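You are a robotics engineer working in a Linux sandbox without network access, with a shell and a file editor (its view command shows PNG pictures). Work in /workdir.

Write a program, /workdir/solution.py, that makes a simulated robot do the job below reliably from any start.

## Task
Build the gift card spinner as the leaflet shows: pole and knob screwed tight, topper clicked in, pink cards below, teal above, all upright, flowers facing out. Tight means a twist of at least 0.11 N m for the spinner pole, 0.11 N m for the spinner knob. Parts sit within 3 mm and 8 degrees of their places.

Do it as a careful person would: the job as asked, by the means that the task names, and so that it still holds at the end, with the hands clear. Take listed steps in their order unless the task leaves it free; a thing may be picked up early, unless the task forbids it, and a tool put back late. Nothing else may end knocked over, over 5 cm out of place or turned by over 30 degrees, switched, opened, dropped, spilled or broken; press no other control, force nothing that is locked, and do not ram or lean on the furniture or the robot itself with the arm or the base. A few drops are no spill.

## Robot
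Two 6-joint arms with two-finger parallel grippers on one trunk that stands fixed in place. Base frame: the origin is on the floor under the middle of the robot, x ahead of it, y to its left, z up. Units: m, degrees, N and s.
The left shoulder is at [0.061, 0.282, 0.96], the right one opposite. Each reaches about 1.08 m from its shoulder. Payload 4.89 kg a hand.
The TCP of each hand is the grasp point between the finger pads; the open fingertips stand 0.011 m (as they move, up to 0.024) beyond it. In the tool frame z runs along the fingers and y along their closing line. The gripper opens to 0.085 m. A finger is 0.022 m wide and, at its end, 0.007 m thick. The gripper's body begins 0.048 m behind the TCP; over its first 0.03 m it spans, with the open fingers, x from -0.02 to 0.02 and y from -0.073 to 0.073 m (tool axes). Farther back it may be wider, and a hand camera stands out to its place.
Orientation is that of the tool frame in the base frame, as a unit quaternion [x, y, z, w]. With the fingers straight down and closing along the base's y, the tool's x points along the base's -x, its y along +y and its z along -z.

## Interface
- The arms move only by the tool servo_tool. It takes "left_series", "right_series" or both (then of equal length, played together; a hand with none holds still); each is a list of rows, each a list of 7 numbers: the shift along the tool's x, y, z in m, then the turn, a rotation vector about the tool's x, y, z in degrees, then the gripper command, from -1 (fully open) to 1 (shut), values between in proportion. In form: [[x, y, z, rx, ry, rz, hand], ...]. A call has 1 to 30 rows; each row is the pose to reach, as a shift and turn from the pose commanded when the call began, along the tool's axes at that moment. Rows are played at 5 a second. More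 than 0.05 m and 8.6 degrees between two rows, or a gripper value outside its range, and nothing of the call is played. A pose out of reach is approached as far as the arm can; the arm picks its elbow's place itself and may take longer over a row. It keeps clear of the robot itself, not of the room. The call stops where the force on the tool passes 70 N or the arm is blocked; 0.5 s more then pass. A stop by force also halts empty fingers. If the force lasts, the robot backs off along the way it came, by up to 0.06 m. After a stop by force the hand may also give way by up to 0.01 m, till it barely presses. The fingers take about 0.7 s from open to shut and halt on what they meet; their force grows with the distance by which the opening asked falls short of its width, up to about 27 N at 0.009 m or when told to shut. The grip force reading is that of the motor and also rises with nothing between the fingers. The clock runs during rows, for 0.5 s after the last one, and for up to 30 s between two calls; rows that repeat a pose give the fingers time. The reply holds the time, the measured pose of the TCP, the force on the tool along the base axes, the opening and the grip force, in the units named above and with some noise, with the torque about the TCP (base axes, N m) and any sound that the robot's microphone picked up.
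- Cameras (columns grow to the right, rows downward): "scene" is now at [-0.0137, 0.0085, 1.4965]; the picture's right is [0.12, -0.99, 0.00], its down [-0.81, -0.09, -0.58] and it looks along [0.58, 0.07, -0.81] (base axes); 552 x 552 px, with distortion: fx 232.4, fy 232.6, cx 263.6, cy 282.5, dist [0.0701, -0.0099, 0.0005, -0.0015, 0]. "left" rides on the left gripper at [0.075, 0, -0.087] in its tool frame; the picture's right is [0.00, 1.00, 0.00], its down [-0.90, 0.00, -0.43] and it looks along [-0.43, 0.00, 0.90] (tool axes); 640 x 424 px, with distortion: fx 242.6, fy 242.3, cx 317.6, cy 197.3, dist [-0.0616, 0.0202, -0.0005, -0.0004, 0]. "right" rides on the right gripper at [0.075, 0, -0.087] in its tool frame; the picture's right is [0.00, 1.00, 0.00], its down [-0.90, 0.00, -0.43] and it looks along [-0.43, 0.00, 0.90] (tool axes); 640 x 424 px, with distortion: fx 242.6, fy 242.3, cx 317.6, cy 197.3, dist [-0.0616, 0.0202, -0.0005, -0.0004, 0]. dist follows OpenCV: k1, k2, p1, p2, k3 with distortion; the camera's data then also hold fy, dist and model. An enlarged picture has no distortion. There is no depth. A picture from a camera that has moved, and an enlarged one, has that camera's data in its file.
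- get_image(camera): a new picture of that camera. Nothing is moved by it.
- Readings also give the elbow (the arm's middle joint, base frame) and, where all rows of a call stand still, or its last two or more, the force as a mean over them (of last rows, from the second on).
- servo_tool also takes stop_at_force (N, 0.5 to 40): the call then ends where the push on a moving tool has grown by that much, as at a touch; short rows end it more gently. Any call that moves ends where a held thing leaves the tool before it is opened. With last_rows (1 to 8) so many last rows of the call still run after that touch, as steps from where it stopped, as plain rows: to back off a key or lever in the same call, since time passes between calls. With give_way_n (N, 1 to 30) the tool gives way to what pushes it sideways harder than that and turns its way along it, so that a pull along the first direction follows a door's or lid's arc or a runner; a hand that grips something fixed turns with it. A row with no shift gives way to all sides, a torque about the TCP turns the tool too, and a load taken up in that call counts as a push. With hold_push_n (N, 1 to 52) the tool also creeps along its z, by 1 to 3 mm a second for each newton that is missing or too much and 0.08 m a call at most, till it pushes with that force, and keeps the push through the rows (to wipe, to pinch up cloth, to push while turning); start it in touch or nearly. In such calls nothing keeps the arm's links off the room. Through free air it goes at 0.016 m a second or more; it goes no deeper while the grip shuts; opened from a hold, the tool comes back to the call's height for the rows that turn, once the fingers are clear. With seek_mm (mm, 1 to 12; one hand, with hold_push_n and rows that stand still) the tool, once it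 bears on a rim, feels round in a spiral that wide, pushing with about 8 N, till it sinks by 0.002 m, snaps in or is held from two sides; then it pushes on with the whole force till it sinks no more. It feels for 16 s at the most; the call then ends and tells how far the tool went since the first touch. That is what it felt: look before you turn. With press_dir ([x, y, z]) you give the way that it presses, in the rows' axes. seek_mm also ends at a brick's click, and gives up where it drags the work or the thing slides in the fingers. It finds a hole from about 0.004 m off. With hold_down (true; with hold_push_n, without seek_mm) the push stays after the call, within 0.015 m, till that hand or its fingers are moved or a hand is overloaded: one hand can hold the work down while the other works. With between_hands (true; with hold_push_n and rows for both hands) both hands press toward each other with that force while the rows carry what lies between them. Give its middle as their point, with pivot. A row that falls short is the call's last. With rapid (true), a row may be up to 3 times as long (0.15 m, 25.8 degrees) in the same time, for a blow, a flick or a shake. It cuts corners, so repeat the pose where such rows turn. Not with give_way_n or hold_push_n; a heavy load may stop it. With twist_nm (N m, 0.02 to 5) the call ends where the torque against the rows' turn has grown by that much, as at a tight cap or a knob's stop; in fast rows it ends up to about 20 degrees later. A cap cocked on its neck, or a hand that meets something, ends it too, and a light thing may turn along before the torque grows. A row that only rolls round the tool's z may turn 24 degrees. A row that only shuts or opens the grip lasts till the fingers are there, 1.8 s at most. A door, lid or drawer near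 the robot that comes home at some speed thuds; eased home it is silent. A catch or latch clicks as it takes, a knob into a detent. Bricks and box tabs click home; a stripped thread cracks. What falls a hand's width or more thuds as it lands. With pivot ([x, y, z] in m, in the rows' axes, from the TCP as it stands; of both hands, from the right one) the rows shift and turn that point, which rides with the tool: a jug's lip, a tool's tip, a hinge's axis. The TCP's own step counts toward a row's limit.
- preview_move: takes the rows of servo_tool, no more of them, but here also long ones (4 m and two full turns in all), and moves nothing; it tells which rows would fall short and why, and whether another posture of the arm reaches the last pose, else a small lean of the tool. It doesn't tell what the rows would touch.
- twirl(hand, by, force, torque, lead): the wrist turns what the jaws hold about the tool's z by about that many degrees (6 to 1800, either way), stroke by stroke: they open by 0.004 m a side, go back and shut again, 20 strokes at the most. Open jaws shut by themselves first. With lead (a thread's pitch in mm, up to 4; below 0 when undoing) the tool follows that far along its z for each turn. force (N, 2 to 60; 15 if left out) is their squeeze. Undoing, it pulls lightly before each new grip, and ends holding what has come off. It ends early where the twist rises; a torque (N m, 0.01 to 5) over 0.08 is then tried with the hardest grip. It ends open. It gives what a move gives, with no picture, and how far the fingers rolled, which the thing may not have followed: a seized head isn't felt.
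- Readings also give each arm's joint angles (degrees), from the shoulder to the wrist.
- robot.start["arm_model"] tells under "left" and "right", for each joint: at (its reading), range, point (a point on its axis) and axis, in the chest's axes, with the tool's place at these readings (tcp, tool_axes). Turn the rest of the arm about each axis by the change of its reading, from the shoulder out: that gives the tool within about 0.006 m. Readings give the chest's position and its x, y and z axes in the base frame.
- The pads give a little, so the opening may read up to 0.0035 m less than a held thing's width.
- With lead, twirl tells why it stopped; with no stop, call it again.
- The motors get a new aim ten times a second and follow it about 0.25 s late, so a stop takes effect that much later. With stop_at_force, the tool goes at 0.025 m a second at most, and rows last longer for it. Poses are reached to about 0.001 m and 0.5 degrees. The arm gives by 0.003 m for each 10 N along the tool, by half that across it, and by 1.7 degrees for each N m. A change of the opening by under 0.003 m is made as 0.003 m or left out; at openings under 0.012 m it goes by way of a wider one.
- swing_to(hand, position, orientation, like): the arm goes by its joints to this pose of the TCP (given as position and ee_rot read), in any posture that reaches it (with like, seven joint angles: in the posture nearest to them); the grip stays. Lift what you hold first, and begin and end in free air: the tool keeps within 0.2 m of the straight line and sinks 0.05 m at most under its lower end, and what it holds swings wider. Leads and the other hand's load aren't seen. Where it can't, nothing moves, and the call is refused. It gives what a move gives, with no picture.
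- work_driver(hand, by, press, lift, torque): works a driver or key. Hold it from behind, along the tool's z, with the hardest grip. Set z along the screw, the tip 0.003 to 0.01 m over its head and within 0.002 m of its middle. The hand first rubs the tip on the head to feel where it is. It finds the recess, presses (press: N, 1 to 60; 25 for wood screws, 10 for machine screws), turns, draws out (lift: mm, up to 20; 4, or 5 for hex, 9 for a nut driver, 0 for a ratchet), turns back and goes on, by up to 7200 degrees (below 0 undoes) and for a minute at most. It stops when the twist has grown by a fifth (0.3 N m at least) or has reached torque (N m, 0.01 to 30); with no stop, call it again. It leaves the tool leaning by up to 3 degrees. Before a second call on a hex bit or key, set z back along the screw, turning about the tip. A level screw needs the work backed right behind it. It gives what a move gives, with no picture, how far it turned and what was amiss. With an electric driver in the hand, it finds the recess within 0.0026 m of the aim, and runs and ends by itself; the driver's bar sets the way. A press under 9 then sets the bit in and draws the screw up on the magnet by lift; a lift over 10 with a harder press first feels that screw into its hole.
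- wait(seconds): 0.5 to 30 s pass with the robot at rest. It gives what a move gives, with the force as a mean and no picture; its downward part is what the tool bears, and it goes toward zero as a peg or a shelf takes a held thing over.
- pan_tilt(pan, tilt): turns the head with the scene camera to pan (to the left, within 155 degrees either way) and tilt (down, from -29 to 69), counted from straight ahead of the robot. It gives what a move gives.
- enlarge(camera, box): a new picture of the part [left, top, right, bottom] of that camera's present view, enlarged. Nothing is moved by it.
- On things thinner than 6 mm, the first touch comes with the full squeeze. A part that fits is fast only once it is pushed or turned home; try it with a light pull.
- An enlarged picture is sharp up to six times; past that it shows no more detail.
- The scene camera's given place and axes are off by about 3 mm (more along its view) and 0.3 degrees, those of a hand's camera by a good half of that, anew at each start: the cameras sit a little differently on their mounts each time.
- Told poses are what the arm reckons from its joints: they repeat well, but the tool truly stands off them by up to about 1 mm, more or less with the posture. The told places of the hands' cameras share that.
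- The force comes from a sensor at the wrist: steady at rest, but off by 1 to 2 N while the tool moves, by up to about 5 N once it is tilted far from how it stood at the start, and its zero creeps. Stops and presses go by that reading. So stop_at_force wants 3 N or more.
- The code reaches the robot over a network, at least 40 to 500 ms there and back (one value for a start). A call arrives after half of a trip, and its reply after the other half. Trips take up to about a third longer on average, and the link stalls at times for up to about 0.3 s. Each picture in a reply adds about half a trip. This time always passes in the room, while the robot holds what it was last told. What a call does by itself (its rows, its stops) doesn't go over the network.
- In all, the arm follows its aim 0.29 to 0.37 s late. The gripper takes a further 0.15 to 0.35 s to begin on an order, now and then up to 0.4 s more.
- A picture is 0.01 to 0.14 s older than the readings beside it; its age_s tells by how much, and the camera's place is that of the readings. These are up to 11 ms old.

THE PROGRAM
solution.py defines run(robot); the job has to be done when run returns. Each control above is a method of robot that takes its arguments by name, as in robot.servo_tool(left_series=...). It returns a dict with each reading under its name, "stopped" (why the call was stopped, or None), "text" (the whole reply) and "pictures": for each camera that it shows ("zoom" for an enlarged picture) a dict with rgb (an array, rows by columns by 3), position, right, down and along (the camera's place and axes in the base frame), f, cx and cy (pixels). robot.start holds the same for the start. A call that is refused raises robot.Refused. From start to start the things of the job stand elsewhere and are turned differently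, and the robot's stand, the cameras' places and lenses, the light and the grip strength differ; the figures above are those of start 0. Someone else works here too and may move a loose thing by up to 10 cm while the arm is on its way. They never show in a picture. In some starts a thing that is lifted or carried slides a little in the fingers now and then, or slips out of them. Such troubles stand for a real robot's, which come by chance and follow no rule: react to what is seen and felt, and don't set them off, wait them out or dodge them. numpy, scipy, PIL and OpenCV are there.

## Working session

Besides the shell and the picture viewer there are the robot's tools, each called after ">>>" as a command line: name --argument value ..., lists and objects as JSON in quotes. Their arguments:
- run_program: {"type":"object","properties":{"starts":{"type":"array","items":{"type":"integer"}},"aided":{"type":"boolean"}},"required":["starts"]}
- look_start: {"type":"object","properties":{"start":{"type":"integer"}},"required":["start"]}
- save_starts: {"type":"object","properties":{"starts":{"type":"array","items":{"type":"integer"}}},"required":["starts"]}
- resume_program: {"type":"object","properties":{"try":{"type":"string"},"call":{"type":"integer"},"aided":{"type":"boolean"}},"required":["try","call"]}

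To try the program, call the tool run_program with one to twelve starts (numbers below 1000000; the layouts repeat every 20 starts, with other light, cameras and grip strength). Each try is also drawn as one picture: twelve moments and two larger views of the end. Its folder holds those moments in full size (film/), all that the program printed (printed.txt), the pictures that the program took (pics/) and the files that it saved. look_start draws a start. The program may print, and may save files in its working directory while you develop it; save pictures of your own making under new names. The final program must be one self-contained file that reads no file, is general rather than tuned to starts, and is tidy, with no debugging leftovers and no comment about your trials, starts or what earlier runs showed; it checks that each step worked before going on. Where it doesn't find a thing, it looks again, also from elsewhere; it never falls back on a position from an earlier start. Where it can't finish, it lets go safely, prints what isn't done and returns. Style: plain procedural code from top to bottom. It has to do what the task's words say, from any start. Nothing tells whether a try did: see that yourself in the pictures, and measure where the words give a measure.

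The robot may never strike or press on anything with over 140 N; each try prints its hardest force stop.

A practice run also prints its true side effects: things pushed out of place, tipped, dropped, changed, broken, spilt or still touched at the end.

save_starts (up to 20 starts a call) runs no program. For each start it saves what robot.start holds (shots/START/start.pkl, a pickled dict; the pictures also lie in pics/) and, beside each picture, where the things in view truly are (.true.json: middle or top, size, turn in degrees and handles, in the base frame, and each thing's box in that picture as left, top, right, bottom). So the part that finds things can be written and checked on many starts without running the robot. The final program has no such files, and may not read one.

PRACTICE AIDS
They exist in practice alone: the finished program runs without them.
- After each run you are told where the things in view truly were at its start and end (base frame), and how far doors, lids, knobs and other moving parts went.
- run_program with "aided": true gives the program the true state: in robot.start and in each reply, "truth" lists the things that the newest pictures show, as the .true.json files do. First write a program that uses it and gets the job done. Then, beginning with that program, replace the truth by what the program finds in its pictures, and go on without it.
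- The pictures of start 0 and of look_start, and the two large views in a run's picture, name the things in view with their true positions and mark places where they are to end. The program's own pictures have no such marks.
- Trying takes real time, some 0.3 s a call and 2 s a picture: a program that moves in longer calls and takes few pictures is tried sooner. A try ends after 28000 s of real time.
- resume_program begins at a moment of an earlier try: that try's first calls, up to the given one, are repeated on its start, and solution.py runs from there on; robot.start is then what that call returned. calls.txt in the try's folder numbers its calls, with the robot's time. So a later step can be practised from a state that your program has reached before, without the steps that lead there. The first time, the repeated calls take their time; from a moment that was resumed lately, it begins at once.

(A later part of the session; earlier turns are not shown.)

```bash
cd /workdir && cat src/d_search.py src/d_track.py src/g_survey.py
```

```text
# ---------------------------------------------------------------- searching pictures for things

CELL = 0.003
SIGN_MIDDLE = 0.038 * Z
GRID = np.stack(np.meshgrid(np.arange(0.36, 1.25, CELL), np.arange(-0.75, 0.75, CELL), indexing="ij"), -1)


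def over_table(places, height):
    """The points at a height over places (x, y) on the table."""
    return np.insert(places, 2, TABLE + height, axis=-1)


def colour_chart(views, colour, height):
    """For each cell of the grid, at a height over the table: how much its views show the colour, and how many do."""
    total, count = np.zeros((2, *GRID.shape[:2]), np.float32)
    for view in views:
        pixels = project(view, over_table(GRID, height))
        seen = on_show(view, pixels)
        total += seen * lookup(view["colours"][colour], pixels)
        count += seen
    return total / np.maximum(count, 1), count


def pillar_chart(views):
    """For each cell of the grid: how much more the views show upright edges on both sides of a pole that stands there
    than next to it."""
    total, count = np.zeros((2, *GRID.shape[:2]), np.float32)
    for view in views:
        light = cv2.GaussianBlur(view["image"].mean(2), (0, 0), 1.2)
        slope = np.dstack(np.gradient(light)[::-1]) / (light[..., None] + 0.2)
        rays = np.dstack(np.indices(light.shape)[::-1]) - project(view, view["pose"][:3, 3] - Z)
        rays /= np.linalg.norm(rays, axis=2, keepdims=True) + 1e-9
        across, along = np.abs(rays[..., 0] * slope[..., 1] - rays[..., 1] * slope[..., 0]), np.sum(rays * slope, 2)
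        edges = cv2.dilate(np.float32(across / (across + 3 * np.abs(along) + 0.015)), np.ones((3, 3)))
        sideways = (GRID - view["pose"][:2, 3]) @ turn(Z, 90)[:2, :2]
        sideways /= np.linalg.norm(sideways, axis=2, keepdims=True) + 1e-9
        pixels = [[project(view, over_table(GRID + offset * sideways, height))
                   for height in np.linspace(0.012, 0.076, 5)] for offset in (-0.0125, 0.0125, -0.021, 0.021)]
        lines = [np.mean([lookup(edges, level) for level in line], axis=0) for line in pixels]
        seen = np.all([on_show(view, level) for level in pixels[0] + pixels[1]], axis=0)
        pale = lookup(view["colours"]["pale"], project(view, over_table(GRID, 0.05)))
        total += seen * pale * (np.sqrt(lines[0] * lines[1]) - (lines[2] + lines[3]) / 4)
        count += seen
    return 2 * total / (count + 1.5)


def resting(kind, stance, place, yaw):
    """The pose of a thing that rests on the table with its middle over the place."""
    axes = turn(Z, yaw) @ turn(Y, stance[0])
    return frame([*(place[:2] - (axes @ MODELS[kind]["middle"])[:2]), TABLE + stance[1]], axes)


def middle_of(kind, pose):
    return apply(pose, MODELS[kind]["middle"])


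def template(kind, stance, yaw):
    """The thing's section less the band round it, each with the weight 1."""
    cells = int(MODELS[kind]["radius"] / CELL) + 6
    ticks = CELL * np.arange(-cells, cells + 1)
    points = np.array([(x, y, TABLE + stance[4]) for x in ticks for y in ticks])
    points = apply(inverse(resting(kind, stance, np.zeros(2), yaw)), points)
    inside = np.any([(points @ piece["planes"][:, :3].T + piece["planes"][:, 3]).max(1) < 0.0005
                     for piece in MODELS[kind]["pieces"] if piece["colour"] == stance[3]], axis=0)
    steps = ndimage.distance_transform_edt(~inside.reshape(len(ticks), -1))
    band = (steps > 2) & (steps <= 5)
    return np.float32((steps == 0) / inside.sum() - band / band.sum())


def candidates(kind, stance, views, allowed):
    """The poses at which the pictures' colours are most like the thing's section."""
    yaws = np.arange(0, stance[2] or 1, 10)
    if stance[3] == "pale":
        scores, most = pillar_chart(views)[None], 30
    else:
        (chart, count), most = colour_chart(views, *stance[3:]), 2 * COUNTS[kind] + 6
        scores = np.array([cv2.filter2D(chart, -1, template(kind, stance, yaw)) for yaw in yaws]) * (count > 0)
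    best = scores.max(0) * allowed
    peaks = np.argwhere((best == ndimage.maximum_filter(best, 9)) & (best > 0.12))
    peaks = sorted(map(tuple, peaks), key=lambda cell: -best[cell])[:most]
    return [resting(kind, stance, GRID[cell], yaws[scores[:, cell[0], cell[1]].argmax()]) for cell in peaks]


def spins(kind, pose):
    """Whether the thing, in this pose, looks the same however it is turned about the vertical."""
    return MODELS[kind]["period"] == 0 and abs(pose[2, 2]) > 0.9


def level_freedoms(kind, pose, reach, swing):
    return [shift(X, reach), shift(Y, reach)] + ([] if spins(kind, pose) else [twist(Z, swing)])


def occluders(things, slots, place):
    """The solids of those things and holders' slots that stand near enough to hide the place."""
    bodies = [(MODELS[thing["kind"]], thing["pose"]) for thing in things] + [(SLOT, slot) for slot in slots]
    return [(shape["solids"], pose) for shape, pose in bodies if apart(pose[:3, 3], place) < 0.16]


def overlap(kind, pose, thing, slack):
    """Whether a thing at this pose would share room with another."""
    return (gap(MODELS[kind], pose, MODELS[thing["kind"]], thing["pose"]) < -slack
            or np.linalg.norm(middle_of(kind, pose) - middle_of(thing["kind"], thing["pose"])) < 0.015)


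def solidity(kind, pose, views):
    """1 less the share of a card's place in which the pictures show bare table."""
    corners, shares = MODELS[kind]["pieces"][0]["corners"], [0.0]
    points = np.array([(a + b) / 2 for a, b in itertools.combinations(corners, 2)])
    points = apply(pose, 0.8 * points + 0.2 * points.mean(0))
    points = points[points[:, 2] > min(TABLE + 0.04, points[:, 2].mean())]
    for view in views:
        pixels = project(view, points)
        shares.append(np.mean(lookup(view["colours"]["pale"], pixels[None])[0] * in_picture(view, pixels)))
    return 1 - max(shares)


def nearest_views(views, place):
    showing = [view for view in views if in_picture(view, project(view, place), 10)
               and not hidden(place[None], view["pose"][:3, 3], *view["hand"])[0]]
    return sorted(showing, key=lambda view: apart(view["pose"][:3, 3], place))[:3]


def likelihood(kind, pose):
    """A match counts less at the very edge of the arms' reach, and each time that a close look has refuted it."""
    place = middle_of(kind, pose)
    beyond = min(apart(place, arm_base(hand)) for hand in HANDS) - 0.97
    refuted = sum(kind == other and np.linalg.norm(place - middle_of(kind, there)) < 0.02
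                  and abs(pose[:3, 2] @ there[:3, 2]) > 0.97 for other, there in STATE["refuted"])
    return (1 - 4 * max(beyond, 0)) * 0.65 ** refuted


def other_end(kind):
    """The turn that swaps a thing's ends."""
    return frame(2 * MODELS[kind]["middle"][2] * Z, turn(X, 180))


def likenesses(kind, pose):
    """The pose, and for the topper that in which its sign lies the same and its peg points the other way."""
    return [pose] + [moved(pose, apply(pose, SIGN_MIDDLE), twist(Z, 180))] * (kind == "topper")


def search(kind, views, known, allowed):
    """The matches of a kind of thing that rests on the table, other than the things known."""
    matches = []
    for stance in STANCES[kind]:
        for pose in candidates(kind, stance, views, allowed):
            if (any(overlap(kind, pose, thing, 0.006) for thing in known)
                    or any(gap(MODELS[kind], pose, *board) < -0.003 for board in STATE["boards"])):
                continue
            middle = middle_of(kind, pose)
            near = nearest_views(views, middle)
            for start in likenesses(kind, pose):
                others = occluders(known, [start] * (kind in CARDS and stance is STANCES[kind][0]), middle)
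                pose, mark = fit(MODELS[kind], start, near, level_freedoms(kind, start, 0.008, 12), others, rivals=2)
                mark *= solidity(kind, pose, near) if kind in CARDS else 1
                mark *= (1 if stance is STANCES[kind][0] else 0.9) * (1 if len(near) > 1 else 0.8)
                matches.append(match_at(kind, pose, mark))
    return matches


def match_at(kind, pose, mark):
    return {"kind": kind, "pose": pose, "mark": mark * likelihood(kind, pose), "state": "loose"}


def best_matches(matches, known, count):
    """The best matches that are good enough and share no room with each other or with the things known.
    One that is on its seat may do so with the spinner, whose models have no holes."""
    found = []
    for match in sorted(matches, key=lambda match: -match["mark"]):
        others = [thing for thing in known + found if thing["state"] != "built" or not match.get("on seat")]
        if match["mark"] > FOUND and not any(overlap(match["kind"], match["pose"], thing, 0.004) for thing in others):
            found.append(match)
    return found[:count]


def stray_chart(kind, views, points):
    """How much the views show a thing's colour at the points, where no known thing hides them or has that colour."""
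    colour, bodies = STANCES[kind][-1][3], obstacles()[len(STATE["boards"]):]
    alike = [colour] + {"grey": ["white", "black"], "white": ["grey"]}.get(colour, [])
    pieces = [(apply(pose, piece["corners"]), piece["colour"]) for shape, pose in bodies for piece in shape["pieces"]]
    total, count = np.zeros((2, *points.shape[:2]), np.float32)
    for view in views:
        eye, depths = view["pose"][:3, 3], np.full(view["image"].shape[:2], 9, np.float32)
        far = [np.linalg.norm(corners - eye, axis=1).max() for corners, _ in pieces]
        for i in np.argsort(far)[::-1]:
            rim = cv2.convexHull(np.int32(project(view, pieces[i][0])))
            cv2.fillConvexPoly(depths, rim, 0 if pieces[i][1] in alike else far[i])
        pixels, depths = project(view, points), cv2.erode(depths, np.ones((7, 7)))
        seen = on_show(view, pixels) & (np.linalg.norm(points - eye, axis=2) < lookup(depths, pixels))
        total += seen * lookup(view["colours"][colour], pixels)
        count += seen
    return total / (count + 1)


def stray_place(kind, views):
    """The place on or over the table that shows most of a thing's colour, other than the known things."""
    cells = table_cells(-0.04)[0]
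    for board in STATE["boards"]:
        cells = cells[distances(*board, over_table(cells, 0)) > 0.03]
    points = np.array([over_table(cells, height) for height in np.arange(0.004, 0.24, 0.008)])
    chart, points = stray_chart(kind, views, points).ravel(), points.reshape(-1, 3)
    points, chart = points[chart >= 0.5 * chart.max()], chart[chart >= 0.5 * chart.max()]
    best = np.argsort(-chart)[:500]
    return points[best[np.argmax([chart[near] @ chart[near] ** 3
                                  for near in cKDTree(points).query_ball_point(points[best], 0.015)])]]


def stray_poses(kind, views, place):
    """Poses at any angle round a place at which the thing's colour fills its shape and not the band round it.
    They are the best of many random poses, bettered by ever smaller random steps."""
    shape, rng, ticks = MODELS[kind], np.random.default_rng(0), CELL * np.arange(-40, 41)
    chart = stray_chart(kind, views, place + np.stack(np.meshgrid(ticks, ticks, ticks, indexing="ij"), -1)
                        .reshape(len(ticks), -1, 3)).reshape(3 * [len(ticks)])
    cloud = rng.uniform(shape["points"].min(0) - 0.012, shape["points"].max(0) + 0.012, (20000, 3))
    part = model([piece for piece in shape["pieces"] if piece["colour"] == STANCES[kind][-1][3]])
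    outside = distances(part, np.eye(4), cloud)
    inside, band = cloud[outside < 0][:150], cloud[(outside > 0.004) & (outside < 0.012)][:250]

    def worth(axes, middles):
        points = np.einsum("...ij,kj->i...k", axes, np.vstack([inside, band]) - part["middle"])
        values = ndimage.map_coordinates(chart, (points + np.moveaxis(middles, -1, 0)[..., None]) / CELL + 40, order=1)
        return values[..., :len(inside)].mean(-1) - 0.7 * values[..., len(inside):].mean(-1)

    axes = Rotation.random(4000, rng).as_matrix()
    middles = np.einsum("nij,nj->ni", axes, part["middle"] - rng.choice(inside, 4000))
    best = np.argsort(-worth(axes, middles))[:40]
    axes, middles = axes[best], middles[best]
    for size in np.geomspace(1, 0.1, 30):
        steps = size * rng.normal(size=(20, 40, 6)) * np.linspace(0, 1, 20)[:, None, None]
        axes = Rotation.from_rotvec(0.4 * steps[..., 3:].reshape(-1, 3)).as_matrix().reshape(20, 40, 3, 3) @ axes
        middles = middles + 0.012 * steps[..., :3]
        best = worth(axes, middles).argmax(0), np.arange(40)
        axes, middles = axes[best], middles[best]
    best = np.argsort(-worth(axes, middles))[:8]
    return [frame(place + middles[i] - axes[i] @ part["middle"], axes[i]) for i in best]


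def search_strays(kind, views, place):
    """The matches of a thing near a place where it may lean on others or lie on them."""
    shape, others, matches = MODELS[kind], occluders(STATE["things"], STATE["slots"], place), []
    for pose in stray_poses(kind, views, place):
        freedoms = [shift(axis, 0.005) for axis in (X, Y, Z)] + [twist(axis, 8) for axis in pose[:3, :3].T]
        pose, mark = fit(shape, pose, views, freedoms[:6 if shape["period"] else 5], others, rounds=4, rivals=2)
        if pose[2, 2] < 0 and kind in ("ring", "knob", *CARDS):
            pose = pose @ other_end(kind)
        if not shape["period"]:
            pose = frame(pose[:3, 3], turn(Z, heading(pose[:3, 2])) @ turn(Y, 90 - elevation(pose[:3, 2])))
        if height_over_table(shape, pose) > -0.003:
            matches.append(match_at(kind, pose, 0.85 * mark))
    return matches


def find_boards(views):
    """Large light things at the back, such as the leaflet on its easel, as solids that lean away from the robot."""
    light = colour_chart(views, "grey", 0)[0] - colour_chart(views, "black", 0)[0]
    patches, count = ndimage.label(ndimage.binary_opening((light > 0.4) & (GRID[..., 0] > 0.7), iterations=3))
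    boards = []
    for i in range(count):
        points = GRID[patches == i + 1]
        if len(points) * CELL ** 2 > 0.005:
            rim = cv2.approxPolyDP(cv2.convexHull(np.float32(points)), 0.005, True)[:, 0]
            corners = [(x + lean, y, z) for x, y in rim for lean, z in ((0, TABLE), (0.05, TABLE + 0.28))]
            boards.append((model([convex("white", corners)], probe_step=0.02), np.eye(4)))
    return boards


# ---------------------------------------------------------------- keeping track of things

# The marks above which a thing counts as found in a survey, as seen in a close picture, and as plain to see.
FOUND, SEEN, PLAIN = 0.22, 0.3, 0.48


def among(thing, things):
    return any(thing is other for other in things)


def things_that_are(state, *kinds):
    """The things that are "loose", "held" or "built" in, of these kinds or of any."""
    return [thing for thing in STATE["things"] if thing["state"] == state and thing["kind"] in (kinds or COUNTS)]


def spinner_parts():
    """What is built, from the foot up."""
    return sorted(things_that_are("built"), key=lambda thing: thing["pose"][2, 3])


def tier_of(carousel):
    return [carousel] + [card for card in things_that_are("built", *CARDS) if card["host"] is carousel]


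def in_holder(thing):
    return thing["kind"] in CARDS and np.allclose(thing["pose"][2, 2:], [1, TABLE + STANCES["pink"][0][1]], atol=1e-4)


def note_slot(card):
    """Notes that a holder has a slot where the card stands."""
    STATE["slots"] = [slot for slot in STATE["slots"] if apart(slot[:3, 3], card["pose"][:3, 3]) > 0.035]
    STATE["slots"].append(card["pose"])


def measure(things, views, freedoms, least=SEEN):
    """Fits the things, as one body, to the pictures. Gives the mark, and moves them if it is over the least."""
    pose = things[0]["pose"]
    shape = joined([MODELS[thing["kind"]] for thing in things], [inverse(pose) @ thing["pose"] for thing in things])
    others = occluders([thing for thing in STATE["things"] if not among(thing, things)], STATE["slots"], pose[:3, 3])
    found, mark = fit(shape, pose, views, freedoms, others, rounds=4, rivals=2 * len(freedoms) - 1)
    if mark > least:
        for thing in things:
            thing["pose"] = found @ inverse(pose) @ thing["pose"]
    return mark


def seam_strengths(pose, view):
    """How plainly the knob shows its seam where it is to be, 20 mm from the threaded end, and 20 mm from the other."""
    facing = heading(apply(inverse(pose), view["pose"][:3, 3]))
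    heights = np.linspace(0.012, 0.024, 81)
    points = [[turn(Z, facing + angle) @ [0.0138, 0, height] for height in heights] for angle in range(-50, 51, 2)]
    light = lookup(view["image"], project(view, apply(pose, points))).mean(2)
    line = np.abs(ndimage.uniform_filter1d(light - ndimage.median_filter(light, (1, 13)), 7, axis=0)).mean(0)
    return [line[np.abs(heights - height) < 0.0013].max() for height in (0.02, 0.016)]


def card_way_round(card, view):
    """The card's pose, with its faces or its ends swapped if need be. It is "checked" once its flower has been seen,
    for its plain back doesn't tell which end is up."""
    pose = card["pose"]
    before = apply(inverse(pose), view["pose"][:3, 3])[0]
    if card.get("checked") or abs(before) < 0.03:
        return pose
    front, back = (pose, pose @ frame(axes=turn(Z, 180)))[::int(np.sign(before))]
    ends = [front, front @ other_end(card["kind"])]
    freedoms = [shift(pose[:3, 1], 0.002), shift(pose[:3, 2], 0.004)]
    marks = [fit(FLOWER, end, [view], freedoms, rounds=2)[1] for end in ends]
    card["checked"] = max(marks) > 0.4
    return ends[np.argmax(marks)] if card["checked"] else back


def right_way_round(thing, view):
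    """The thing's pose, turned round if a close picture shows that its ends or faces were mistaken."""
    kind, pose = thing["kind"], thing["pose"]
    if kind == "knob":
        here, there = seam_strengths(pose, view)
        return pose @ other_end(kind) if there > here else pose
    if kind in CARDS:
        return card_way_round(thing, view)
    if kind == "topper" and pose[2, 2] < 0.9:
        fits = [fit(MODELS[kind], start, [view], level_freedoms(kind, pose, 0.008, 8))
                for start in likenesses(kind, pose)]
        return fits[1][0] if fits[1][1] > fits[0][1] else pose
    return pose


# ---------------------------------------------------------------- getting to know the table

# Where the left hand stands to survey the table (x, y, yaw, pitch); the right hand stands opposite.
LOOKOUTS = [(0.6, 0.08, 0, 0), (0.58, 0.36, 0, 5), (0.78, 0.34, 0, 5), (0.8, 0.38, -130, 0), (0.75, 0.1, -50, 0)]


def view_from(hand, x, y, yaw=0, pitch=0):
    tool = within_reach(hand, tool_pose([x, y * HANDS[hand], 1.08], yaw * HANDS[hand], pitch))
    while clearance(hand, tool, WIDE, obstacles(), load_of(hand)) < ROOM and tool[0, 3] > 0.4:
        tool[0, 3] -= 0.01
    travel(hand, tool)
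    return look(hand)


def views_round(place):
    """Close pictures of a place from four sides."""
    hand, views = min(HANDS, key=lambda hand: apart(place, arm_base(hand)) + bool(load_of(hand))), []
    for yaw in heading(place - arm_base(hand)) + np.array([-125, -45, 45, 125]):
        tool = within_reach(hand, tool_pose(place, yaw, 12) @ frame(-0.13 * Z))
        while clearance(hand, tool, WIDE, obstacles(), load_of(hand)) < 1.2 * ROOM and tool[2, 3] < 1.1:
            tool = within_reach(hand, raised(tool, 0.01))
        travel(hand, tool)
        views.append(look(hand))
    return views


def survey(variant):
    """Pictures of the whole table, taken from other places for each variant."""
    views = []
    for hand in HANDS:
        if not load_of(hand):
            set_opening(hand, WIDE)
        views += [view_from(hand, x - 0.04 * variant, y + 0.07 * variant, yaw + 25 * variant, pitch)
                  for x, y, yaw, pitch in LOOKOUTS]
    return views


def calibrate(hand):
    """Finds how the hand's camera truly sits, from a picture of the open finger pads."""
    set_opening(hand, WIDE)
    for lookout in LOOKOUTS:
        view_from(hand, *lookout)
        view = {**look(hand, apply(tool_of(hand), PADS["points"])), "hand": ([], np.eye(4))}
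        freedoms = [shift(axis, 0.005) for axis in view["tool"][:3, :3].T]
        tool, mark = max((fit(PADS, view["tool"] @ frame(depth * Z), [view], freedoms, rounds=4)
                          for depth in (-0.004, 0, 0.004)), key=lambda result: result[1])
        if mark > 0.45:
            STATE[hand]["mount"] = inverse(tool) @ view["pose"]
            return
    raise Trouble(f"the {hand} camera does not show its fingers")


def missing():
    kinds = [thing["kind"] for thing in STATE["things"]]
    return {kind: count - kinds.count(kind) for kind, count in COUNTS.items() if kinds.count(kind) < count}


def forget(thing):
    STATE["things"] = [other for other in STATE["things"] if other is not thing]


def refute(thing):
    """Forgets a thing that is not as it seemed."""
    forget(thing)
    STATE["refuted"].append((thing["kind"], thing["pose"]))


def search_area():
    """The cells of the grid that an arm reaches and that no board covers."""
    cells = over_table(GRID.reshape(-1, 2), 0.001)
    area = np.min([np.linalg.norm(cells - arm_base(hand), axis=1) for hand in HANDS], axis=0) < 1.1
    for board in STATE["boards"]:
        area &= distances(*board, cells) > 0
    return area.reshape(GRID.shape[:2])


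def find_spinner(views):
    """Shifts and turns what is built to where it is seen now. A bare foot that has been moved counts as loose again."""
    built = spinner_parts()
    feet = best_matches(search("foot", views, [], search_area()), [], 1)
    if not feet:
        return False
    way = feet[0]["pose"][:3, 3] - built[0]["pose"][:3, 3]
    for thing in built:
        thing.update(pose=frame(way) @ thing["pose"],
                     state="loose" if len(built) == 1 and np.linalg.norm(way) > 0.02 else "built")
    for carousel in things_that_are("built", "carousel"):
        measure(tier_of(carousel), nearest_views(views, carousel["pose"][:3, 3]), [twist(Z, 45)])
    measure(built, nearest_views(views, built[-1]["pose"][:3, 3]), [shift(X, 0.004), shift(Y, 0.004)])
    return True


def find_in_place(kind, views):
    """The matches of the next part at its seats on the spinner, where it may have dropped in."""
    matches, yaws = [], range(0, 1 if kind in CARDS else MODELS[kind]["period"] or 1, 30)
    for host, seat in (goals[0] for goals in seats_for(kind)):
        seat = host["pose"] @ seat
        near, others = nearest_views(views, middle_of(kind, seat)), occluders(STATE["things"], [], seat[:3, 3])
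        freedoms = [shift(Z, 0.008)] + [twist(Z, 18)] * (len(yaws) > 1)
        pose, mark = max((fit(MODELS[kind], seat @ frame(axes=turn(Z, yaw)), near, freedoms, others, rivals=3)
                          for yaw in yaws), key=lambda result: result[1])
        matches.append(match_at(kind, pose, mark) | {"on seat": True})
    return matches


def find(kind, count, views):
    """So many more things of a kind. One that has been lost and isn't plain to see at rest on the table or in its
    place is looked for from close by, at any angle."""
    matches = find_in_place(kind, views) if next_part() == kind else []
    found = best_matches(matches + search(kind, views, STATE["things"], search_area()), STATE["things"], count)
    if STATE["table"] is None or kind in ("foot", "block") or len(found) == count and found[-1]["mark"] > PLAIN:
        return found
    close = views_round(stray_place(kind, views))
    views += close
    matches += search_strays(kind, close, stray_place(kind, views))
    return best_matches(matches + search(kind, views, STATE["things"], search_area()), STATE["things"], count)


def take_stock():
    """Surveys the table, from more places if need be, till each thing that is missing or in doubt has been found."""
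    views, new = [], []
    for _ in range(3):
        if not STATE["in doubt"] and set(missing()) <= {"block"}:
            break
        views += survey(next(STATE["variants"]))
        STATE["boards"] = find_boards(views)
        STATE["things"] = [thing for thing in STATE["things"] if not among(thing, new)]
        if things_that_are("built") and not find_spinner(views):
            continue
        for thing in things_that_are("loose"):
            near = nearest_views(views, middle_of(thing["kind"], thing["pose"]))
            if near and measure([thing], near, level_freedoms(thing["kind"], thing["pose"], 0.003, 3), 1) < FOUND:
                forget(thing)
        known = list(STATE["things"])
        for kind, count in missing().items():
            STATE["things"] += find(kind, count, views)
        new = [thing for thing in STATE["things"] if not among(thing, known)]
        STATE["in doubt"] = False
    for card in filter(in_holder, new):
        card["pose"] = card["pose"] @ frame(axes=turn(Z, 180 * (card["pose"][0, 0] > 0)))
        note_slot(card)
    if STATE["in doubt"] or set(missing()) - {"block"}:
        raise Trouble("not to be found: " + (", ".join(missing()) or "the spinner"))
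    if STATE["table"] is None:
        STATE["table"] = ConvexHull(footprints(obstacles()[len(STATE["boards"]):])).equations


def begin(robot):
    STATE.update(robot=robot, reading=robot.start, things=[], boards=[], slots=[], refuted=[], table=None,
                 variants=itertools.cycle((0, 1, -1)))
    STATE["in doubt"] = True
    for hand in HANDS:
        picture = robot.start["pictures"][hand]
        STATE[hand] = {"opening": WIDE, "table colour": None, "dead ends": [],
                       "lens": {"f": picture["f"], "centre": np.array([picture["cx"], picture["cy"]])},
                       "mount": inverse(tool_of(hand)) @ frame(picture["position"], camera_axes(picture))}
```

```bash
cd /workdir && cat src/i_handle.py src/j_job.py; cat dev/replay.py dev/lib.py dev/t42.py
```

```text
# ---------------------------------------------------------------- handling

def find_closely(hand, thing, reach, swing):
    """Measures a loose thing anew in a close picture. Tells whether it lies the way round that it seemed to."""
    view, kind, seeming = look_at(hand, thing), thing["kind"], thing["pose"]
    mark = measure([thing], [view], level_freedoms(kind, seeming, reach, swing), 0.6 * SEEN)
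    pose = right_way_round(thing, view)
    same_way = pose is thing["pose"]
    if not same_way:
        thing.update(pose=pose, swaps=thing.get("swaps", 0) + 1)
        mark = measure([thing], [view], level_freedoms(kind, pose, reach, swing))
    if mark < SEEN or thing.get("swaps", 0) > 4:
        thing["pose"] = seeming
        refute(thing)
        raise Trouble(f"the {kind} is not where it was")
    return same_way


def squared(kind, held):
    """The thing's pose in the tool frame once the closing jaws have turned it straight and centred it."""
    across, period = heading(held[1, :3]), MODELS[kind]["period"]
    across -= wrap(across - 90, period) if period else 0
    held = moved(held, np.zeros(3), np.r_[0, 0, 0, np.cross(held[:3, :3] @ turn(Z, across) @ X, Y)])
    return frame(held[:3, 3] * [1, 0, 1], held[:3, :3])


def pick_up(way):
    """Tells whether it took the thing; it does not if the thing turns out to lie the other way round."""
    thing, hand, grip = way["thing"], way["hand"], way["grip"]
    kind, width = thing["kind"], way["width"]
    rise = rise_over(kind, thing["pose"], thing["pose"] @ grip)
    set_opening(hand, width + SLACK)
    travel(hand, raised(thing["pose"] @ grip, rise))
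    if not find_closely(hand, thing, 0.012, 15):
        return False
    glide(hand, raised(thing["pose"] @ grip, rise))
    touch = creep(hand, thing["pose"] @ grip)
    if measure([thing], [look_at(hand, thing)], level_freedoms(kind, thing["pose"], 0.005, 6)) < SEEN:
        refute(thing)
        raise Trouble(f"the {kind} is not seen between the fingers")
    if in_holder(thing):
        note_slot(thing)
    miss = inverse(thing["pose"] @ grip) @ tool_of(hand)
    if np.linalg.norm(miss[:3, 3]) > 0.005:
        raise Trouble(f"the fingers do not get round the {kind}: {touch}")
    if np.linalg.norm(miss[:3, 3]) > 0.0007:
        creep(hand, thing["pose"] @ grip)
    set_opening(hand, max(width - 0.012, 0))
    if not -0.005 < width_of(hand) - width < 0.003:
        raise Trouble(f"the jaws read {width_of(hand):.3f} m on the {kind}")
    thing.update(state="held", hand=hand, width=width, held=squared(kind, inverse(tool_of(hand)) @ thing["pose"]))
    draw_out(hand)
    return True


def draw_out(hand):
    """Raises the hand straight up till it and its load are clear of what is round them."""
    for rise in np.arange(0.02, 0.1, 0.01):
        tool = raised(tool_of(hand), rise)
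        if clearance(hand, tool, width_of(hand), obstacles(), load_of(hand)) > 0.006 or not reaches(hand, tool, 0.003):
            break
    glide(hand, tool, 0.008)


def check_hold(thing):
    """Measures how the thing sits in the fingers. It counts as having slid, tipped or sunk far only if that explains
    the picture clearly better. Tells whether it was seen."""
    view, results = look_at(thing["hand"], thing), []
    start = view["tool"] @ thing["held"]
    across, closing, along = view["tool"][:3, :3].T
    spin = [twist(start[:3, 2], 7)] if MODELS[thing["kind"]]["period"] else []
    settle = [shift(across, 0.0005), shift(closing, 0.0007), twist(across, 0.7)] + spin
    slide = [shift(across, 0.008), shift(along, 0.008)] + spin
    for weight, sunk, steps in ((1, 0, [settle]), (0.93, 0, [slide, settle]), (0.9, 0.015, [slide, settle]),
                                (0.9, 0, [slide + [twist(closing, 12)], settle])):
        thing["pose"] = raised(start, -sunk)
        mark = [measure([thing], [view], freedoms, 0) for freedoms in steps][-1]
        results.append((weight * mark, thing["pose"]))
    mark, pose = max(results, key=lambda result: result[0])
    thing["pose"] = pose if mark > SEEN else start
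    thing["held"] = inverse(view["tool"]) @ thing["pose"]
    return mark > SEEN


def height_freedom(view):
    """In a flat view a thing's height is left free, or a slight error in it would pass for a large one in range."""
    return [shift(Z, 0.0025)] if view["pose"][2, 2] > -0.5 else []


def sight_spinner(view):
    """Measures where the spinner's axis is, and how its topmost carousel is turned."""
    built, height = spinner_parts(), height_freedom(view)
    carousels = [thing for thing in built if thing["kind"] == "carousel"]
    measure(built, [view], [shift(X, 0.008), shift(Y, 0.008)] + height)
    if carousels:
        measure(tier_of(carousels[-1]), [view], [twist(Z, 30)])
    mark = measure(built, [view], [shift(X, 0.002), shift(Y, 0.002)] + height)
    for thing in built[::-1]:
        thing["pose"] = raised(thing["pose"], TABLE - built[0]["pose"][2, 3])
    if mark < SEEN:
        STATE["in doubt"] = True
        raise Trouble("the spinner is not where it was")


def goal_of(way):
    """The tool's pose that puts the thing, as it sits in the fingers now, at its goal."""
    return (way["host"]["pose"] if way["host"] else np.eye(4)) @ way["seat"] @ inverse(way["thing"]["held"])


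def bring_over(way):
    """Carries the thing over its goal and lines it up by what the camera shows."""
    thing, hand = way["thing"], way["hand"]
    travel(hand, raised(goal_of(way), way["rise"]))
    for _ in range(3):
        if not check_hold(thing) and not thing.get("askew"):
            thing["askew"] = True
            raise Trouble(f"the {thing['kind']} is not seen straight in the fingers")
        if way["host"]:
            sight_spinner(look_at(hand, *spinner_parts()))
        step = inverse(tool_of(hand)) @ raised(goal_of(way), way["rise"])
        glide(hand, raised(goal_of(way), way["rise"]), 0.01)
        if np.linalg.norm(step[:3, 3]) < 0.004:
            break


def balk(thing, why):
    """Gives up lowering a thing. At the second time it is taken to sit askew in the fingers, and is gripped anew."""
    thing.update(askew=thing.get("balked", False), balked=True)
    raise Trouble(f"the {thing['kind']} {why}")


def slide_in(way):
    """Lowers the part onto its seat. Where it bears on a rim it is first pushed harder, then feels for the opening;
    but not the topper, which that would tip in the fingers."""
    thing, hand, kind = way["thing"], way["hand"], way["thing"]["kind"]
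    goal = raised(goal_of(way), FITTINGS[kind][1])
    for touches, spiral in enumerate((0, 1.5, 1.5, 3, 3, 0)):
        height = tool_of(hand)[2, 3]
        creep(hand, frame([*tool_of(hand)[:2, 3], goal[2, 3] - 0.003], goal[:3, :3]), 8 if spiral else 4)
        if tool_of(hand)[2, 3] < goal[2, 3] + 0.003 or apart(tool_of(hand)[:3, 3], goal[:3, 3]) > 0.006:
            break
        if spiral and tool_of(hand)[2, 3] > height - 0.0015:
            if kind == "topper":
                break
            play(hand, [tool_of(hand)] * 3, hold_push_n=8, seek_mm=spiral, press_dir=(-tool_of(hand)[2, :3]).tolist())
    if touches:
        check_hold(thing)
    off = inverse(goal_of(way) @ thing["held"]) @ tool_of(hand) @ thing["held"]
    if off[2, 3] > FITTINGS[kind][1] + 0.003 or np.hypot(*off[:2, 3]) > 0.006 or off[2, 2] < 0.98:
        balk(thing, "does not go in")


def open_and_rise(hand, thing):
    set_opening(hand, width_of(hand) + SLACK)
    rise = rise_over(thing["kind"], thing["pose"], tool_of(hand))
    glide(hand, within_reach(hand, raised(tool_of(hand), rise), 0), 0.012)


def let_go(thing):
    thing.update(state="loose", pose=tool_of(thing["hand"]) @ thing["held"])
    open_and_rise(thing["hand"], thing)


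def set_down(way):
    """Lowers the thing till the table bears it, and lets go. One that sat askew in the fingers is looked for anew."""
    thing, hand, kind = way["thing"], way["hand"], way["thing"]["kind"]
    askew, goal = thing.pop("askew", False), goal_of(way)
    if in_holder({"kind": kind, "pose": way["seat"]}):
        slide_in(way)
    creep(hand, frame([*tool_of(hand)[:2, 3], goal[2, 3] - 0.004], goal[:3, :3]), 14 if kind == "foot" else 4)
    if not askew and tool_of(hand)[2, 3] > goal[2, 3] + 0.008 and fingertips(kind, tool_of(hand)) > TABLE + 0.003:
        STATE["in doubt"] = True
        balk(thing, "meets something over the table")
    let_go(thing)
    thing["pose"] = way["seat"]
    if askew:
        forget(thing)


def twirl(hand, **arguments):
    stopped = call("twirl", hand=hand, force=20, **arguments)["stopped"]
    STATE[hand]["opening"] = width_of(hand)
    return stopped


def reach_round(hand, thing):
    """Lowers the open fingers, straight from above, round a part that stands on the spinner's axis."""
    tool = grip_pose(thing["kind"], thing["pose"], tool_angles(tool_of(hand))[0] - heading(thing["pose"][:3, 0]), 0)
    set_opening(hand, GRIPS[thing["kind"]][1] + SLACK)
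    glide(hand, frame([*tool[:2, 3], tool_of(hand)[2, 3]], tool[:3, :3]))
    creep(hand, tool)
    if tool_of(hand)[2, 3] > tool[2, 3] + 0.004:
        raise Trouble(f"the fingers do not get round the {thing['kind']}")


def screw_tight(hand, thing):
    """Turns the part till it is tight, and tells whether it is. At a second go it is first backed off its thread."""
    reach_round(hand, thing)
    if thing.get("turned"):
        twirl(hand, by=-720, lead=-1.25)
    thing["turned"], stopped = True, None
    for _ in range(5):
        stopped = stopped or twirl(hand, by=1800, torque=0.2, lead=1.25)
    open_and_rise(hand, thing)
    return "torque" in (stopped or "")


def resists_pull(hand, thing):
    reach_round(hand, thing)
    set_opening(hand, GRIPS[thing["kind"]][1] - 0.012)
    tool = tool_of(hand)
    stopped = creep(hand, raised(tool, 0.006), 4)
    glide(hand, tool)
    open_and_rise(hand, thing)
    return bool(stopped)


def press_home(hand, topper):
    """Presses on the sign's top edge with the shut fingertips. Tells whether it clicked in, or else resists a pull."""
    top, yaw = apply(topper["pose"], 0.055 * Z), heading(topper["pose"][:3, 0])
    tool = min((tool_pose(top + finger_tip(0) * Z, yaw + half) for half in (0, 180)),
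               key=lambda tool: abs(arm_shape(hand, tool)[2]))
    travel(hand, raised(tool, 0.02))
    set_opening(hand, 0)
    creep(hand, raised(tool, -0.008))
    play(hand, [tool_of(hand)] * 15, hold_push_n=35)
    clicked = any(sound in STATE["reading"]["text"] for sound in ("snap", "click"))
    glide(hand, raised(tool, 0.015), 0.012)
    set_opening(hand, WIDE)
    return clicked or resists_pull(hand, topper)


def height_off_seat(way):
    """Looks at the spinner and tells how far the part stands over its seat."""
    thing, hand, kind = way["thing"], way["hand"], way["thing"]["kind"]
    sight_spinner(look_at(hand, thing, *spinner_parts()))
    seat = way["host"]["pose"] @ way["seat"]
    thing["pose"] = seat if kind in CARDS else frame(seat[:3, 3], turn(Z, heading(thing["pose"][:3, 0])))
    view = look_at(hand, thing)
    if kind in CARDS:
        measure([thing], [view], [shift(seat[:3, 0], 0.002), shift(seat[:3, 1], 0.002), twist(seat[:3, 1], 5)])
    elif MODELS[kind]["period"]:
        measure([thing], [view], [shift(X, 0.001), shift(Y, 0.001), twist(Z, 20)] + height_freedom(view))
    results = []
    for weight, start, reach in ((1, thing["pose"], 0.001), (0.9, raised(thing["pose"], 0.008), 0.008)):
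        thing["pose"] = start
        results.append((weight * measure([thing], [view], [shift(Z, reach)], 0), thing["pose"]))
    mark, thing["pose"] = max(results, key=lambda result: result[0])
    if mark < SEEN:
        refute(thing)
        raise Trouble(f"the {kind} is not seen on the spinner")
    return thing["pose"][2, 3] - seat[2, 3]


def make_fast(way):
    """Screws or presses home a part that stands at its place, if it needs that, and checks that it is seated."""
    thing, kind = way["thing"], way["thing"]["kind"]
    height, fast = height_off_seat(way), not FITTINGS[kind][1]
    if not fast and height < FITTINGS[kind][1] + 0.004:
        fast = (press_home if kind == "topper" else screw_tight)(way["hand"], thing)
        height = height_off_seat(way)
    if height > 0.0025 or not fast:
        raise Trouble(f"the {kind} is not home: it stands {1000 * height:.0f} mm over its seat")
    seat = way["host"]["pose"] @ way["seat"]
    pose = seat if kind in CARDS else frame(seat[:3, 3], thing["pose"][:3, :3])
    thing.update(state="built", host=way["host"], pose=pose)


def carry(way):
    """Takes the thing to its goal."""
    if way["thing"]["state"] == "held" or pick_up(way):
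        bring_over(way)
        if way["host"]:
            slide_in(way)
            let_go(way["thing"])
            make_fast(way)
        else:
            set_down(way)


def drag_clear(thing):
    """Presses on the thing with the shut fingertips and draws it a step toward the open. It is then looked for anew."""
    way = way_to_drag(thing)
    if way["cost"] == np.inf:
        refute(thing)
        raise Trouble(f"no hand gets at the {thing['kind']}")
    hand, tool = way["hand"], way["tool"]
    set_opening(hand, 0)
    travel(hand, raised(tool, 0.03))
    find_closely(hand, thing, 0.008, 12)
    forget(thing)
    if creep(hand, raised(tool, -0.012), 4):
        start = tool_of(hand)
        play(hand, between(hand, start, frame(way["step"]) @ start, 0.005), hold_push_n=5,
             press_dir=(-start[2, :3]).tolist())
    glide(hand, raised(tool_of(hand), 0.04), 0.012)


def move_aside(thing, onward=(), reserved=()):
    """Sets the thing down on a handier spot, or drags it if no grip can be had on it."""
    way = way_to_table(thing, onward, reserved)
    if way["cost"] < np.inf:
        carry(way)
    elif thing["state"] == "loose":
        drag_clear(thing)
    else:
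        raise Trouble(f"there is no place to set the {thing['kind']} down")


# ---------------------------------------------------------------- the job

ORDER = ["ring", "carousel", "pole"] + ["pink"] * 4 + ["carousel", "knob"] + ["teal"] * 4 + ["topper"]
SEATS = {"ring": 0.016, "carousel": 0.028, "pole": 0.063, "knob": 0.178}


def next_part():
    """The kind of part that goes onto the spinner next; None before the foot is set up and when all are on."""
    return [None, *ORDER, None][len(spinner_parts())]


def set_up_foot():
    """One step toward a foot that stands where both arms reach round it."""
    foot = next(thing for thing in STATE["things"] if thing["kind"] == "foot")
    spot, in_way = place_for_foot(foot)
    goals = [(None, resting("foot", STANCES["foot"][0], spot, yaw)) for yaw in range(0, 360, 30)]
    held = things_that_are("held")
    if foot["state"] == "loose" and apart(spot, foot["pose"][:3, 3]) < 0.004 and not in_way and not held:
        foot["state"] = "built"
        return
    thing = (held + in_way + [foot])[0]
    way = best_way(foot, grips_for(foot), goals) if thing is foot else {"cost": np.inf}
    if way["cost"] < np.inf:
        carry(way)
    else:
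        move_aside(thing, reserved=[(MODELS["foot"], goals[0][1])])


def seats_for(kind):
    """The goals for the next part of a kind, in one list for each place that is still empty."""
    foot, carousels = things_that_are("built", "foot")[0], things_that_are("built", "carousel")
    top = max(carousels, key=lambda thing: thing["pose"][2, 3], default=None)
    if kind in CARDS:
        return [[(top, raised(pocket, 0.004))] for pocket in POCKETS
                if all(apart(apply(top["pose"], pocket[:3, 3]), card["pose"][:3, 3]) > 0.02 for card in tier_of(top))]
    if kind == "topper" or kind == "carousel" and top:
        height = 0.057 if kind == "topper" else 0.115
        return [[(top, frame(height * Z, turn(Z, yaw))) for yaw in range(0, 360, 90)]]
    return [[(foot, frame(SEATS[kind] * Z, turn(Z, yaw))) for yaw in range(0, 360, 30)]]


def stands_at(thing, goal):
    """Whether a loose part stands so near its seat that it only has to be made fast."""
    kind, off = thing["kind"], inverse(goal[0]["pose"] @ goal[1]) @ thing["pose"]
    return (thing["state"] == "loose" and np.hypot(*off[:2, 3]) < 0.008 and off[2, 2] > 0.98
            and off[2, 3] < (FITTINGS[kind][1] + 0.004 if FITTINGS[kind][1] else 0.0025)
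            and (kind not in CARDS or off[0, 0] > 0))


def add_part(kind):
    """One step toward the next part: into its place if one grip does that, else onto a handier spot.
    A part that lies on the spinner or against it goes first, and so does the place that the fewest parts can reach."""
    loose, places = things_that_are("loose", kind), seats_for(kind)
    touching = [thing for thing in loose if any(overlap(kind, thing["pose"], part, -0.008) for part in spinner_parts())]
    things = things_that_are("held") or touching or loose
    there = [goal for goal in sum(places, []) if stands_at(things[0], goal)]
    if there:
        way = best_way(things[0], grips_for(things[0]), there)
        if way["cost"] < np.inf:
            set_opening(way["hand"], GRIPS[kind][1] + SLACK)
            travel(way["hand"], raised(way["tool"], rise_over(kind, things[0]["pose"], way["tool"])))
            return make_fast(way)
    grips = [grips_for(thing) for thing in things]
    ways = [[best_way(thing, its, goals) for thing, its in zip(things, grips)] for goals in places]
    ways = [[way for way in row if way["cost"] < np.inf and not way["thing"].get("askew")] for row in ways]
    if any(ways):
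        return carry(cheapest(min(filter(None, ways), key=lambda row: sum(way["cost"] < 12 for way in row))))
    return move_aside(max(zip(things, grips), key=lambda pair: len(pair[1]))[0], sum(places, []))


def back_off():
    """After a mishap: finds out what the hands still hold, and raises them."""
    for hand in HANDS:
        for thing in things_that_are("held"):
            if thing["hand"] == hand and abs(width_of(hand) - thing["width"]) > 0.006:
                forget(thing)
        if not load_of(hand) and STATE[hand]["opening"] < width_of(hand) + 0.002:
            set_opening(hand, width_of(hand) + SLACK)
        if tool_of(hand)[2, 3] < 1.05:
            draw_out(hand)


def attempt(step, *arguments):
    """Takes a step. Tells whether it went as planned; if not, it says why."""
    try:
        step(*arguments)
    except (Trouble, STATE["robot"].Refused) as trouble:
        print("Setback:", trouble)
        return False
    return True


def next_step():
    take_stock()
    if spinner_parts():
        add_part(next_part())
    else:
        set_up_foot()


def build():
    """Takes one step after another, and gives up after two dozen in a row that add nothing to the spinner."""
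    idle = 0
    while len(spinner_parts()) <= len(ORDER) and idle < 24:
        count = len(spinner_parts())
        if not attempt(next_step):
            attempt(back_off)
        idle = 0 if len(spinner_parts()) > count else idle + 1


def run(robot):
    begin(robot)
    if all(attempt(calibrate, hand) for hand in HANDS):
        build()
    for thing in things_that_are("held"):
        thing["askew"] = True
        attempt(move_aside, thing)
    for hand in HANDS:
        attempt(travel, hand, parking(hand))
    left = ORDER[max(len(spinner_parts()) - 1, 0):]
    print("Not done: " + ", ".join(left) if left else "The spinner is built.")
# replay.py mode kinds run... : re-runs the recorded close measurements with the present code; prints those that miss the truth
exec(open('/workdir/dev/lib.py').read())
mode,kinds=sys.argv[1],sys.argv[2].split(','); V=int(__import__('os').environ.get('V',0))
def truth_err(v,t):
    k=t['kind']; P=t['pose']; tr=[x for x in v['truth'] if NAMES.get(x['name'])==('card' if k in CARDS else k)]
    if not tr: return None
    mid=middle_of(k,P); x=min(tr,key=lambda x:np.linalg.norm(x['centre']-mid)); e=np.array(x['centre'])-mid; e[2]+={'foot':.003}.get(k,0)
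    dy=wrap(x['yaw']-heading(P[:3,1] if k in CARDS or k=='topper' else P[:3,0]),MODELS[k]['period'] or 180) if MODELS[k]['period'] else 0
    return 1000*e,dy,x['tilt']-np.degrees(np.arccos(min(1,P[2,2]))) if k!='knob' else 0
R=[]; t0=time.time()
for run in sys.argv[3:]:
    run='runs/'+run; seen=set()
    for f in fits_of(run):
        b=f['before'][f['first']]; n=f['views'][0]; fr=np.array(f['freedoms'])
        if n in seen or len(f['views'])>1: continue
        seen.add(n)
        m={'held':'held','built':'built'}.get(b['state']) or ('seat' if b['pose'][2][3]>.755 and b['kind'] not in('knob',) or b['pose'][2][3]>.8 else 'loose')
        if m!=mode or (b['kind'] not in kinds and kinds!=['all']): continue
        v=view_of(run,n)
        STATE.update(refuted=[],things=[dict(x,pose=np.array(x['pose'])) for x in f['before']],slots=[np.array(s) for s in f['slots']]); t=STATE['things'][f['first']]
        look_at=lambda *a:v; marks=[]
        _m=measure
        def measure(*a,**k): r=_m(*a,**k); marks.append(round(r,2)); return r
        try:
            if m=='held': t.update(hand=v['side'],held=inverse(v['tool'])@t['pose']); check_hold(t)
            elif m=='loose': measure([t],[v],list(fr))
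            elif m=='built':
                C=[x for x in STATE['things'] if x['state']=='built' and x['kind']=='carousel']
                for x in STATE['things']:
                    if x['state']=='built' and x['kind'] in CARDS: x['host']=min(C,key=lambda c:abs(c['pose'][2,3]-x['pose'][2,3]))
                sight_spinner(v); t=(spinner_parts()[:1]+sorted(C,key=lambda c:c['pose'][2,3]))[-1]
            elif m=='seat':
                _s=sight_spinner; sight_spinner=lambda v:None
                try: marks.append('%.1f'%(1000*height_off_seat(dict(thing=t,hand=v['side'],host={'pose':t['pose']},seat=np.eye(4)))))
                finally: sight_spinner=_s
        except Trouble as e: marks.append(str(e))
        measure=_m
        r=truth_err(v,t)
        if r is None: continue
        e,dy,dt=r; R.append([np.linalg.norm(e[:2]),abs(e[2]),abs(dy),max(x for x in marks if isinstance(x,float))])
        if V or np.linalg.norm(e[:2])>2 or abs(e[2])>2 or abs(dy)>1.8 or abs(dt)>2 or R[-1][3]<.36: print(run[5:],n,t['kind'],np.round(e,1),'dyaw %.1f dtilt %.1f'%(dy,dt),marks,flush=True)
R=np.array(R); print(len(R),'median xy,z,yaw,mark',np.median(R,0),'90%',np.percentile(R,90,axis=0),'10% mark',np.percentile(R[:,3],10),'%.2f s each'%((time.time()-t0)/len(R)))
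import glob, json, sys, time
from PIL import Image
for _f in sorted(glob.glob('/workdir/src/*.py')):
    exec(compile(open(_f).read(), _f, 'exec'))
np.set_printoptions(precision=4, suppress=True, linewidth=160)
NAMES={'spinner foot':'foot','bearing ring':'ring','card carousel':'carousel','spinner pole':'pole','spinner knob':'knob','price topper':'topper','gift card pack':'card','slotted card holder':'holder'}
def load(path, hand=None, table=None):
    d=json.load(open(path+'.json')); d['rgb']=np.array(Image.open(path+'.png').convert('RGB'))
    if 'read' in d:
        r=d['read']
        hand=hand or min(HANDS,key=lambda h:np.linalg.norm(np.array(r[h+'_position'])-d['position']))
        tool=frame(r[hand+'_position'],Rotation.from_quat(r[hand+'_ee_rot']).as_matrix()); w=r[hand+'_grip_width']
    else: tool=frame([0,0,5]); w=.085
    v=make_view(d,tool,w,table); v['rgb']=d['rgb']; v['truth']=d.get('truth') or []; v['name']=path; v['side']=hand; v['w']=w
    return v
def tpose(t, kind=None):
    kind=kind or NAMES[t['name']]; c=np.array(t['centre']); yaw=t['yaw']
    if kind in('card','pink','teal'): return frame([c[0],c[1],c[2]-.038],turn(Z,yaw-90))
    if kind=='holder': return frame([c[0],c[1],TABLE],turn(Z,yaw-90))
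    if t['tilt']<10: return frame([c[0],c[1],t['foot_top_z'][0]],turn(Z,yaw))
    if kind=='knob': R=turn(Z,yaw+180)@turn(Y,90); return frame(c-R@[0,0,.018],R)
    if kind=='topper': R=turn(Z,yaw-90)@turn(Y,96); return frame(c-R@[0,0,.0275],R)
def draw(v, items, sc=2, crop=None, gain=1.0):
    im=np.clip(v['rgb'].astype(np.float32)*gain,0,255).astype(np.uint8)
    im=cv2.resize(im,None,fx=sc,fy=sc,interpolation=cv2.INTER_CUBIC); allp=[]
    for kind,pose in items:
        e=outline(MODELS[kind],pose,v,[(MODELS[k]['solids'],p) for k,p in items if p is not pose])
        if not len(e['points']): continue
        p=(project(v,e['points'])+.5)*sc-.5; allp.append(p)
        for q,r in zip(p,e['rim']): cv2.circle(im,(int(round(q[0])),int(round(q[1]))),2,(0,255,0) if r else (255,255,0),-1)
    if crop and allp:
        p=np.vstack(allp); lo=np.maximum(p.min(0)-crop,0).astype(int); hi=(p.max(0)+crop).astype(int); im=im[lo[1]:hi[1],lo[0]:hi[0]]
    return im[::-1,::-1]
def sheet(ims, out, cols=3, size=(640,480)):
    W=np.zeros((size[1]*((len(ims)+cols-1)//cols),size[0]*cols,3),np.uint8)
    for k,i in enumerate(ims):
        s=min(size[0]/i.shape[1],size[1]/i.shape[0]); i=cv2.resize(np.ascontiguousarray(i),None,fx=s,fy=s,interpolation=cv2.INTER_AREA if s<1 else cv2.INTER_CUBIC)[:size[1],:size[0]]
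        W[(k//cols)*size[1]:(k//cols)*size[1]+i.shape[0],(k%cols)*size[0]:(k%cols)*size[0]+i.shape[1]]=i
    Image.fromarray(W).save(out)
FRESH=True
@functools.cache
def table_of(run,h):
    for f in sorted(glob.glob(f'{run}/v???.json')):
        if json.load(open(f))['side']==h: return view_of(run,int(f[-8:-5]),True)['table_colour']
def view_of(run, n, first=False):
    d=json.load(open(f'{run}/v{n:03d}.json'))
    cand=sorted(glob.glob(f'{run}/pics/*_zoom.json'),key=lambda f:(len(f),f)); vs=sorted(glob.glob(f'{run}/v*.json'),key=lambda f:(len(f),f))
    f=cand[vs.index(f'{run}/v{n:03d}.json')-len(vs)]
    d['rgb']=np.array(Image.open(f[:-4]+'png').convert('RGB')); r=d['read']; h=d['side']
    M=np.array(d['mount']) if 'mount' in d else frame(np.array([.07475,0,-.08664])-OLD.get(run.split('start')[1]+h[0],np.zeros(3))*np.array(.001),turn(Y,-25.51)@turn(Z,90))
    v=make_view(d,frame(r[h+'_position'],camera_axes(d)@M[:3,:3].T),M,hand_model(round(1000*min(r[h+'_grip_width'],.085)))['solids'][:-2],table_of(run,h) if FRESH and not first else None if FRESH else np.float32(d['table']))
    v.update(rgb=d['rgb'],truth=d.get('truth') or [],side=h,n=n,w=r[h+'_grip_width']); return v
def fits_of(run):
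    F=[json.loads(l) for l in open(run+'/fits.jsonl')]
    for f in F: f.update({k:np.array(f[k]) for k in('pose','start','motion') if k in f})
    return F
def ruled(im, x0, y0, px, step=5):
    im=np.ascontiguousarray(np.clip(im,0,255).astype(np.uint8))
    for x in range(int(np.ceil(x0)),int(x0+im.shape[1]/px)+1):
        u=int((x-x0)*px); cv2.line(im,(u,0),(u,im.shape[0] if x%step==0 else 8),(255,0,0),1)
        if x%step==0: cv2.putText(im,str(x),(u+2,24),0,.5,(0,255,0),1)
    for y in range(int(np.ceil(y0)),int(y0+im.shape[0]/px)+1):
        u=int((y-y0)*px); cv2.line(im,(0,u),(im.shape[1] if y%step==0 else 8,u),(255,0,0),1)
        if y%step==0: cv2.putText(im,str(y),(10,u-2),0,.5,(0,255,0),1)
    return im
OLD={'0l':(-.2,.91,-1.4),'0r':(1.93,.05,-1.3),'3l':(2.6,.35,-1.48),'3r':(1.53,.79,-1.9),'7l':(2.65,.67,-1.8),'7r':(-1.5,.18,3.9),'8l':(1.5,1.7,.23),'8r':(-.45,.65,.5),'12l':(-.57,-1.1,1.27),'12r':(-.48,.07,3.2),'10l':(1.28,-1.16,-1.2),'10r':(.92,.28,1.8)}
import pickle
def restore(run,n):
    STATE.clear(); STATE.update(refuted=[],variants=itertools.cycle((0,1,-1))); STATE.update(pickle.load(open(f'/workdir/runs/{run}/s{n:03d}.pkl','rb')))
exec(open('/workdir/dev/lib.py').read())
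runs=sorted(glob.glob('runs/01[6-9]_start*'))[int(sys.argv[1])::2]
for run in runs:
    ns=[int(f[-8:-5]) for f in sorted(glob.glob(f'{run}/v???.json'))]; 
    views=[view_of(run,n) for n in ns if 14<=n<=36]
    STATE.update(things=[],slots=[],refuted=[]); STATE['boards']=find_boards(views); area=search_area()
    t=[t for v in views for t in v['truth'] if t['name']=='spinner pole'][0]; near=np.linalg.norm(GRID-t['centre'][:2],axis=2)
    c=pillar_chart(views)*area; t0=time.time(); m=sorted(search('pole',views,[],area),key=lambda m:-m['mark'])
    print(run[5:],'%.2f %.2f'%(c[near<.008].max(),c[near>.03].max()),[(round(float(x['mark']),2),int(1000*apart(middle_of('pole',x['pose']),t['centre']))) for x in m[:3]],'%.0fs'%(time.time()-t0),flush=True)
```

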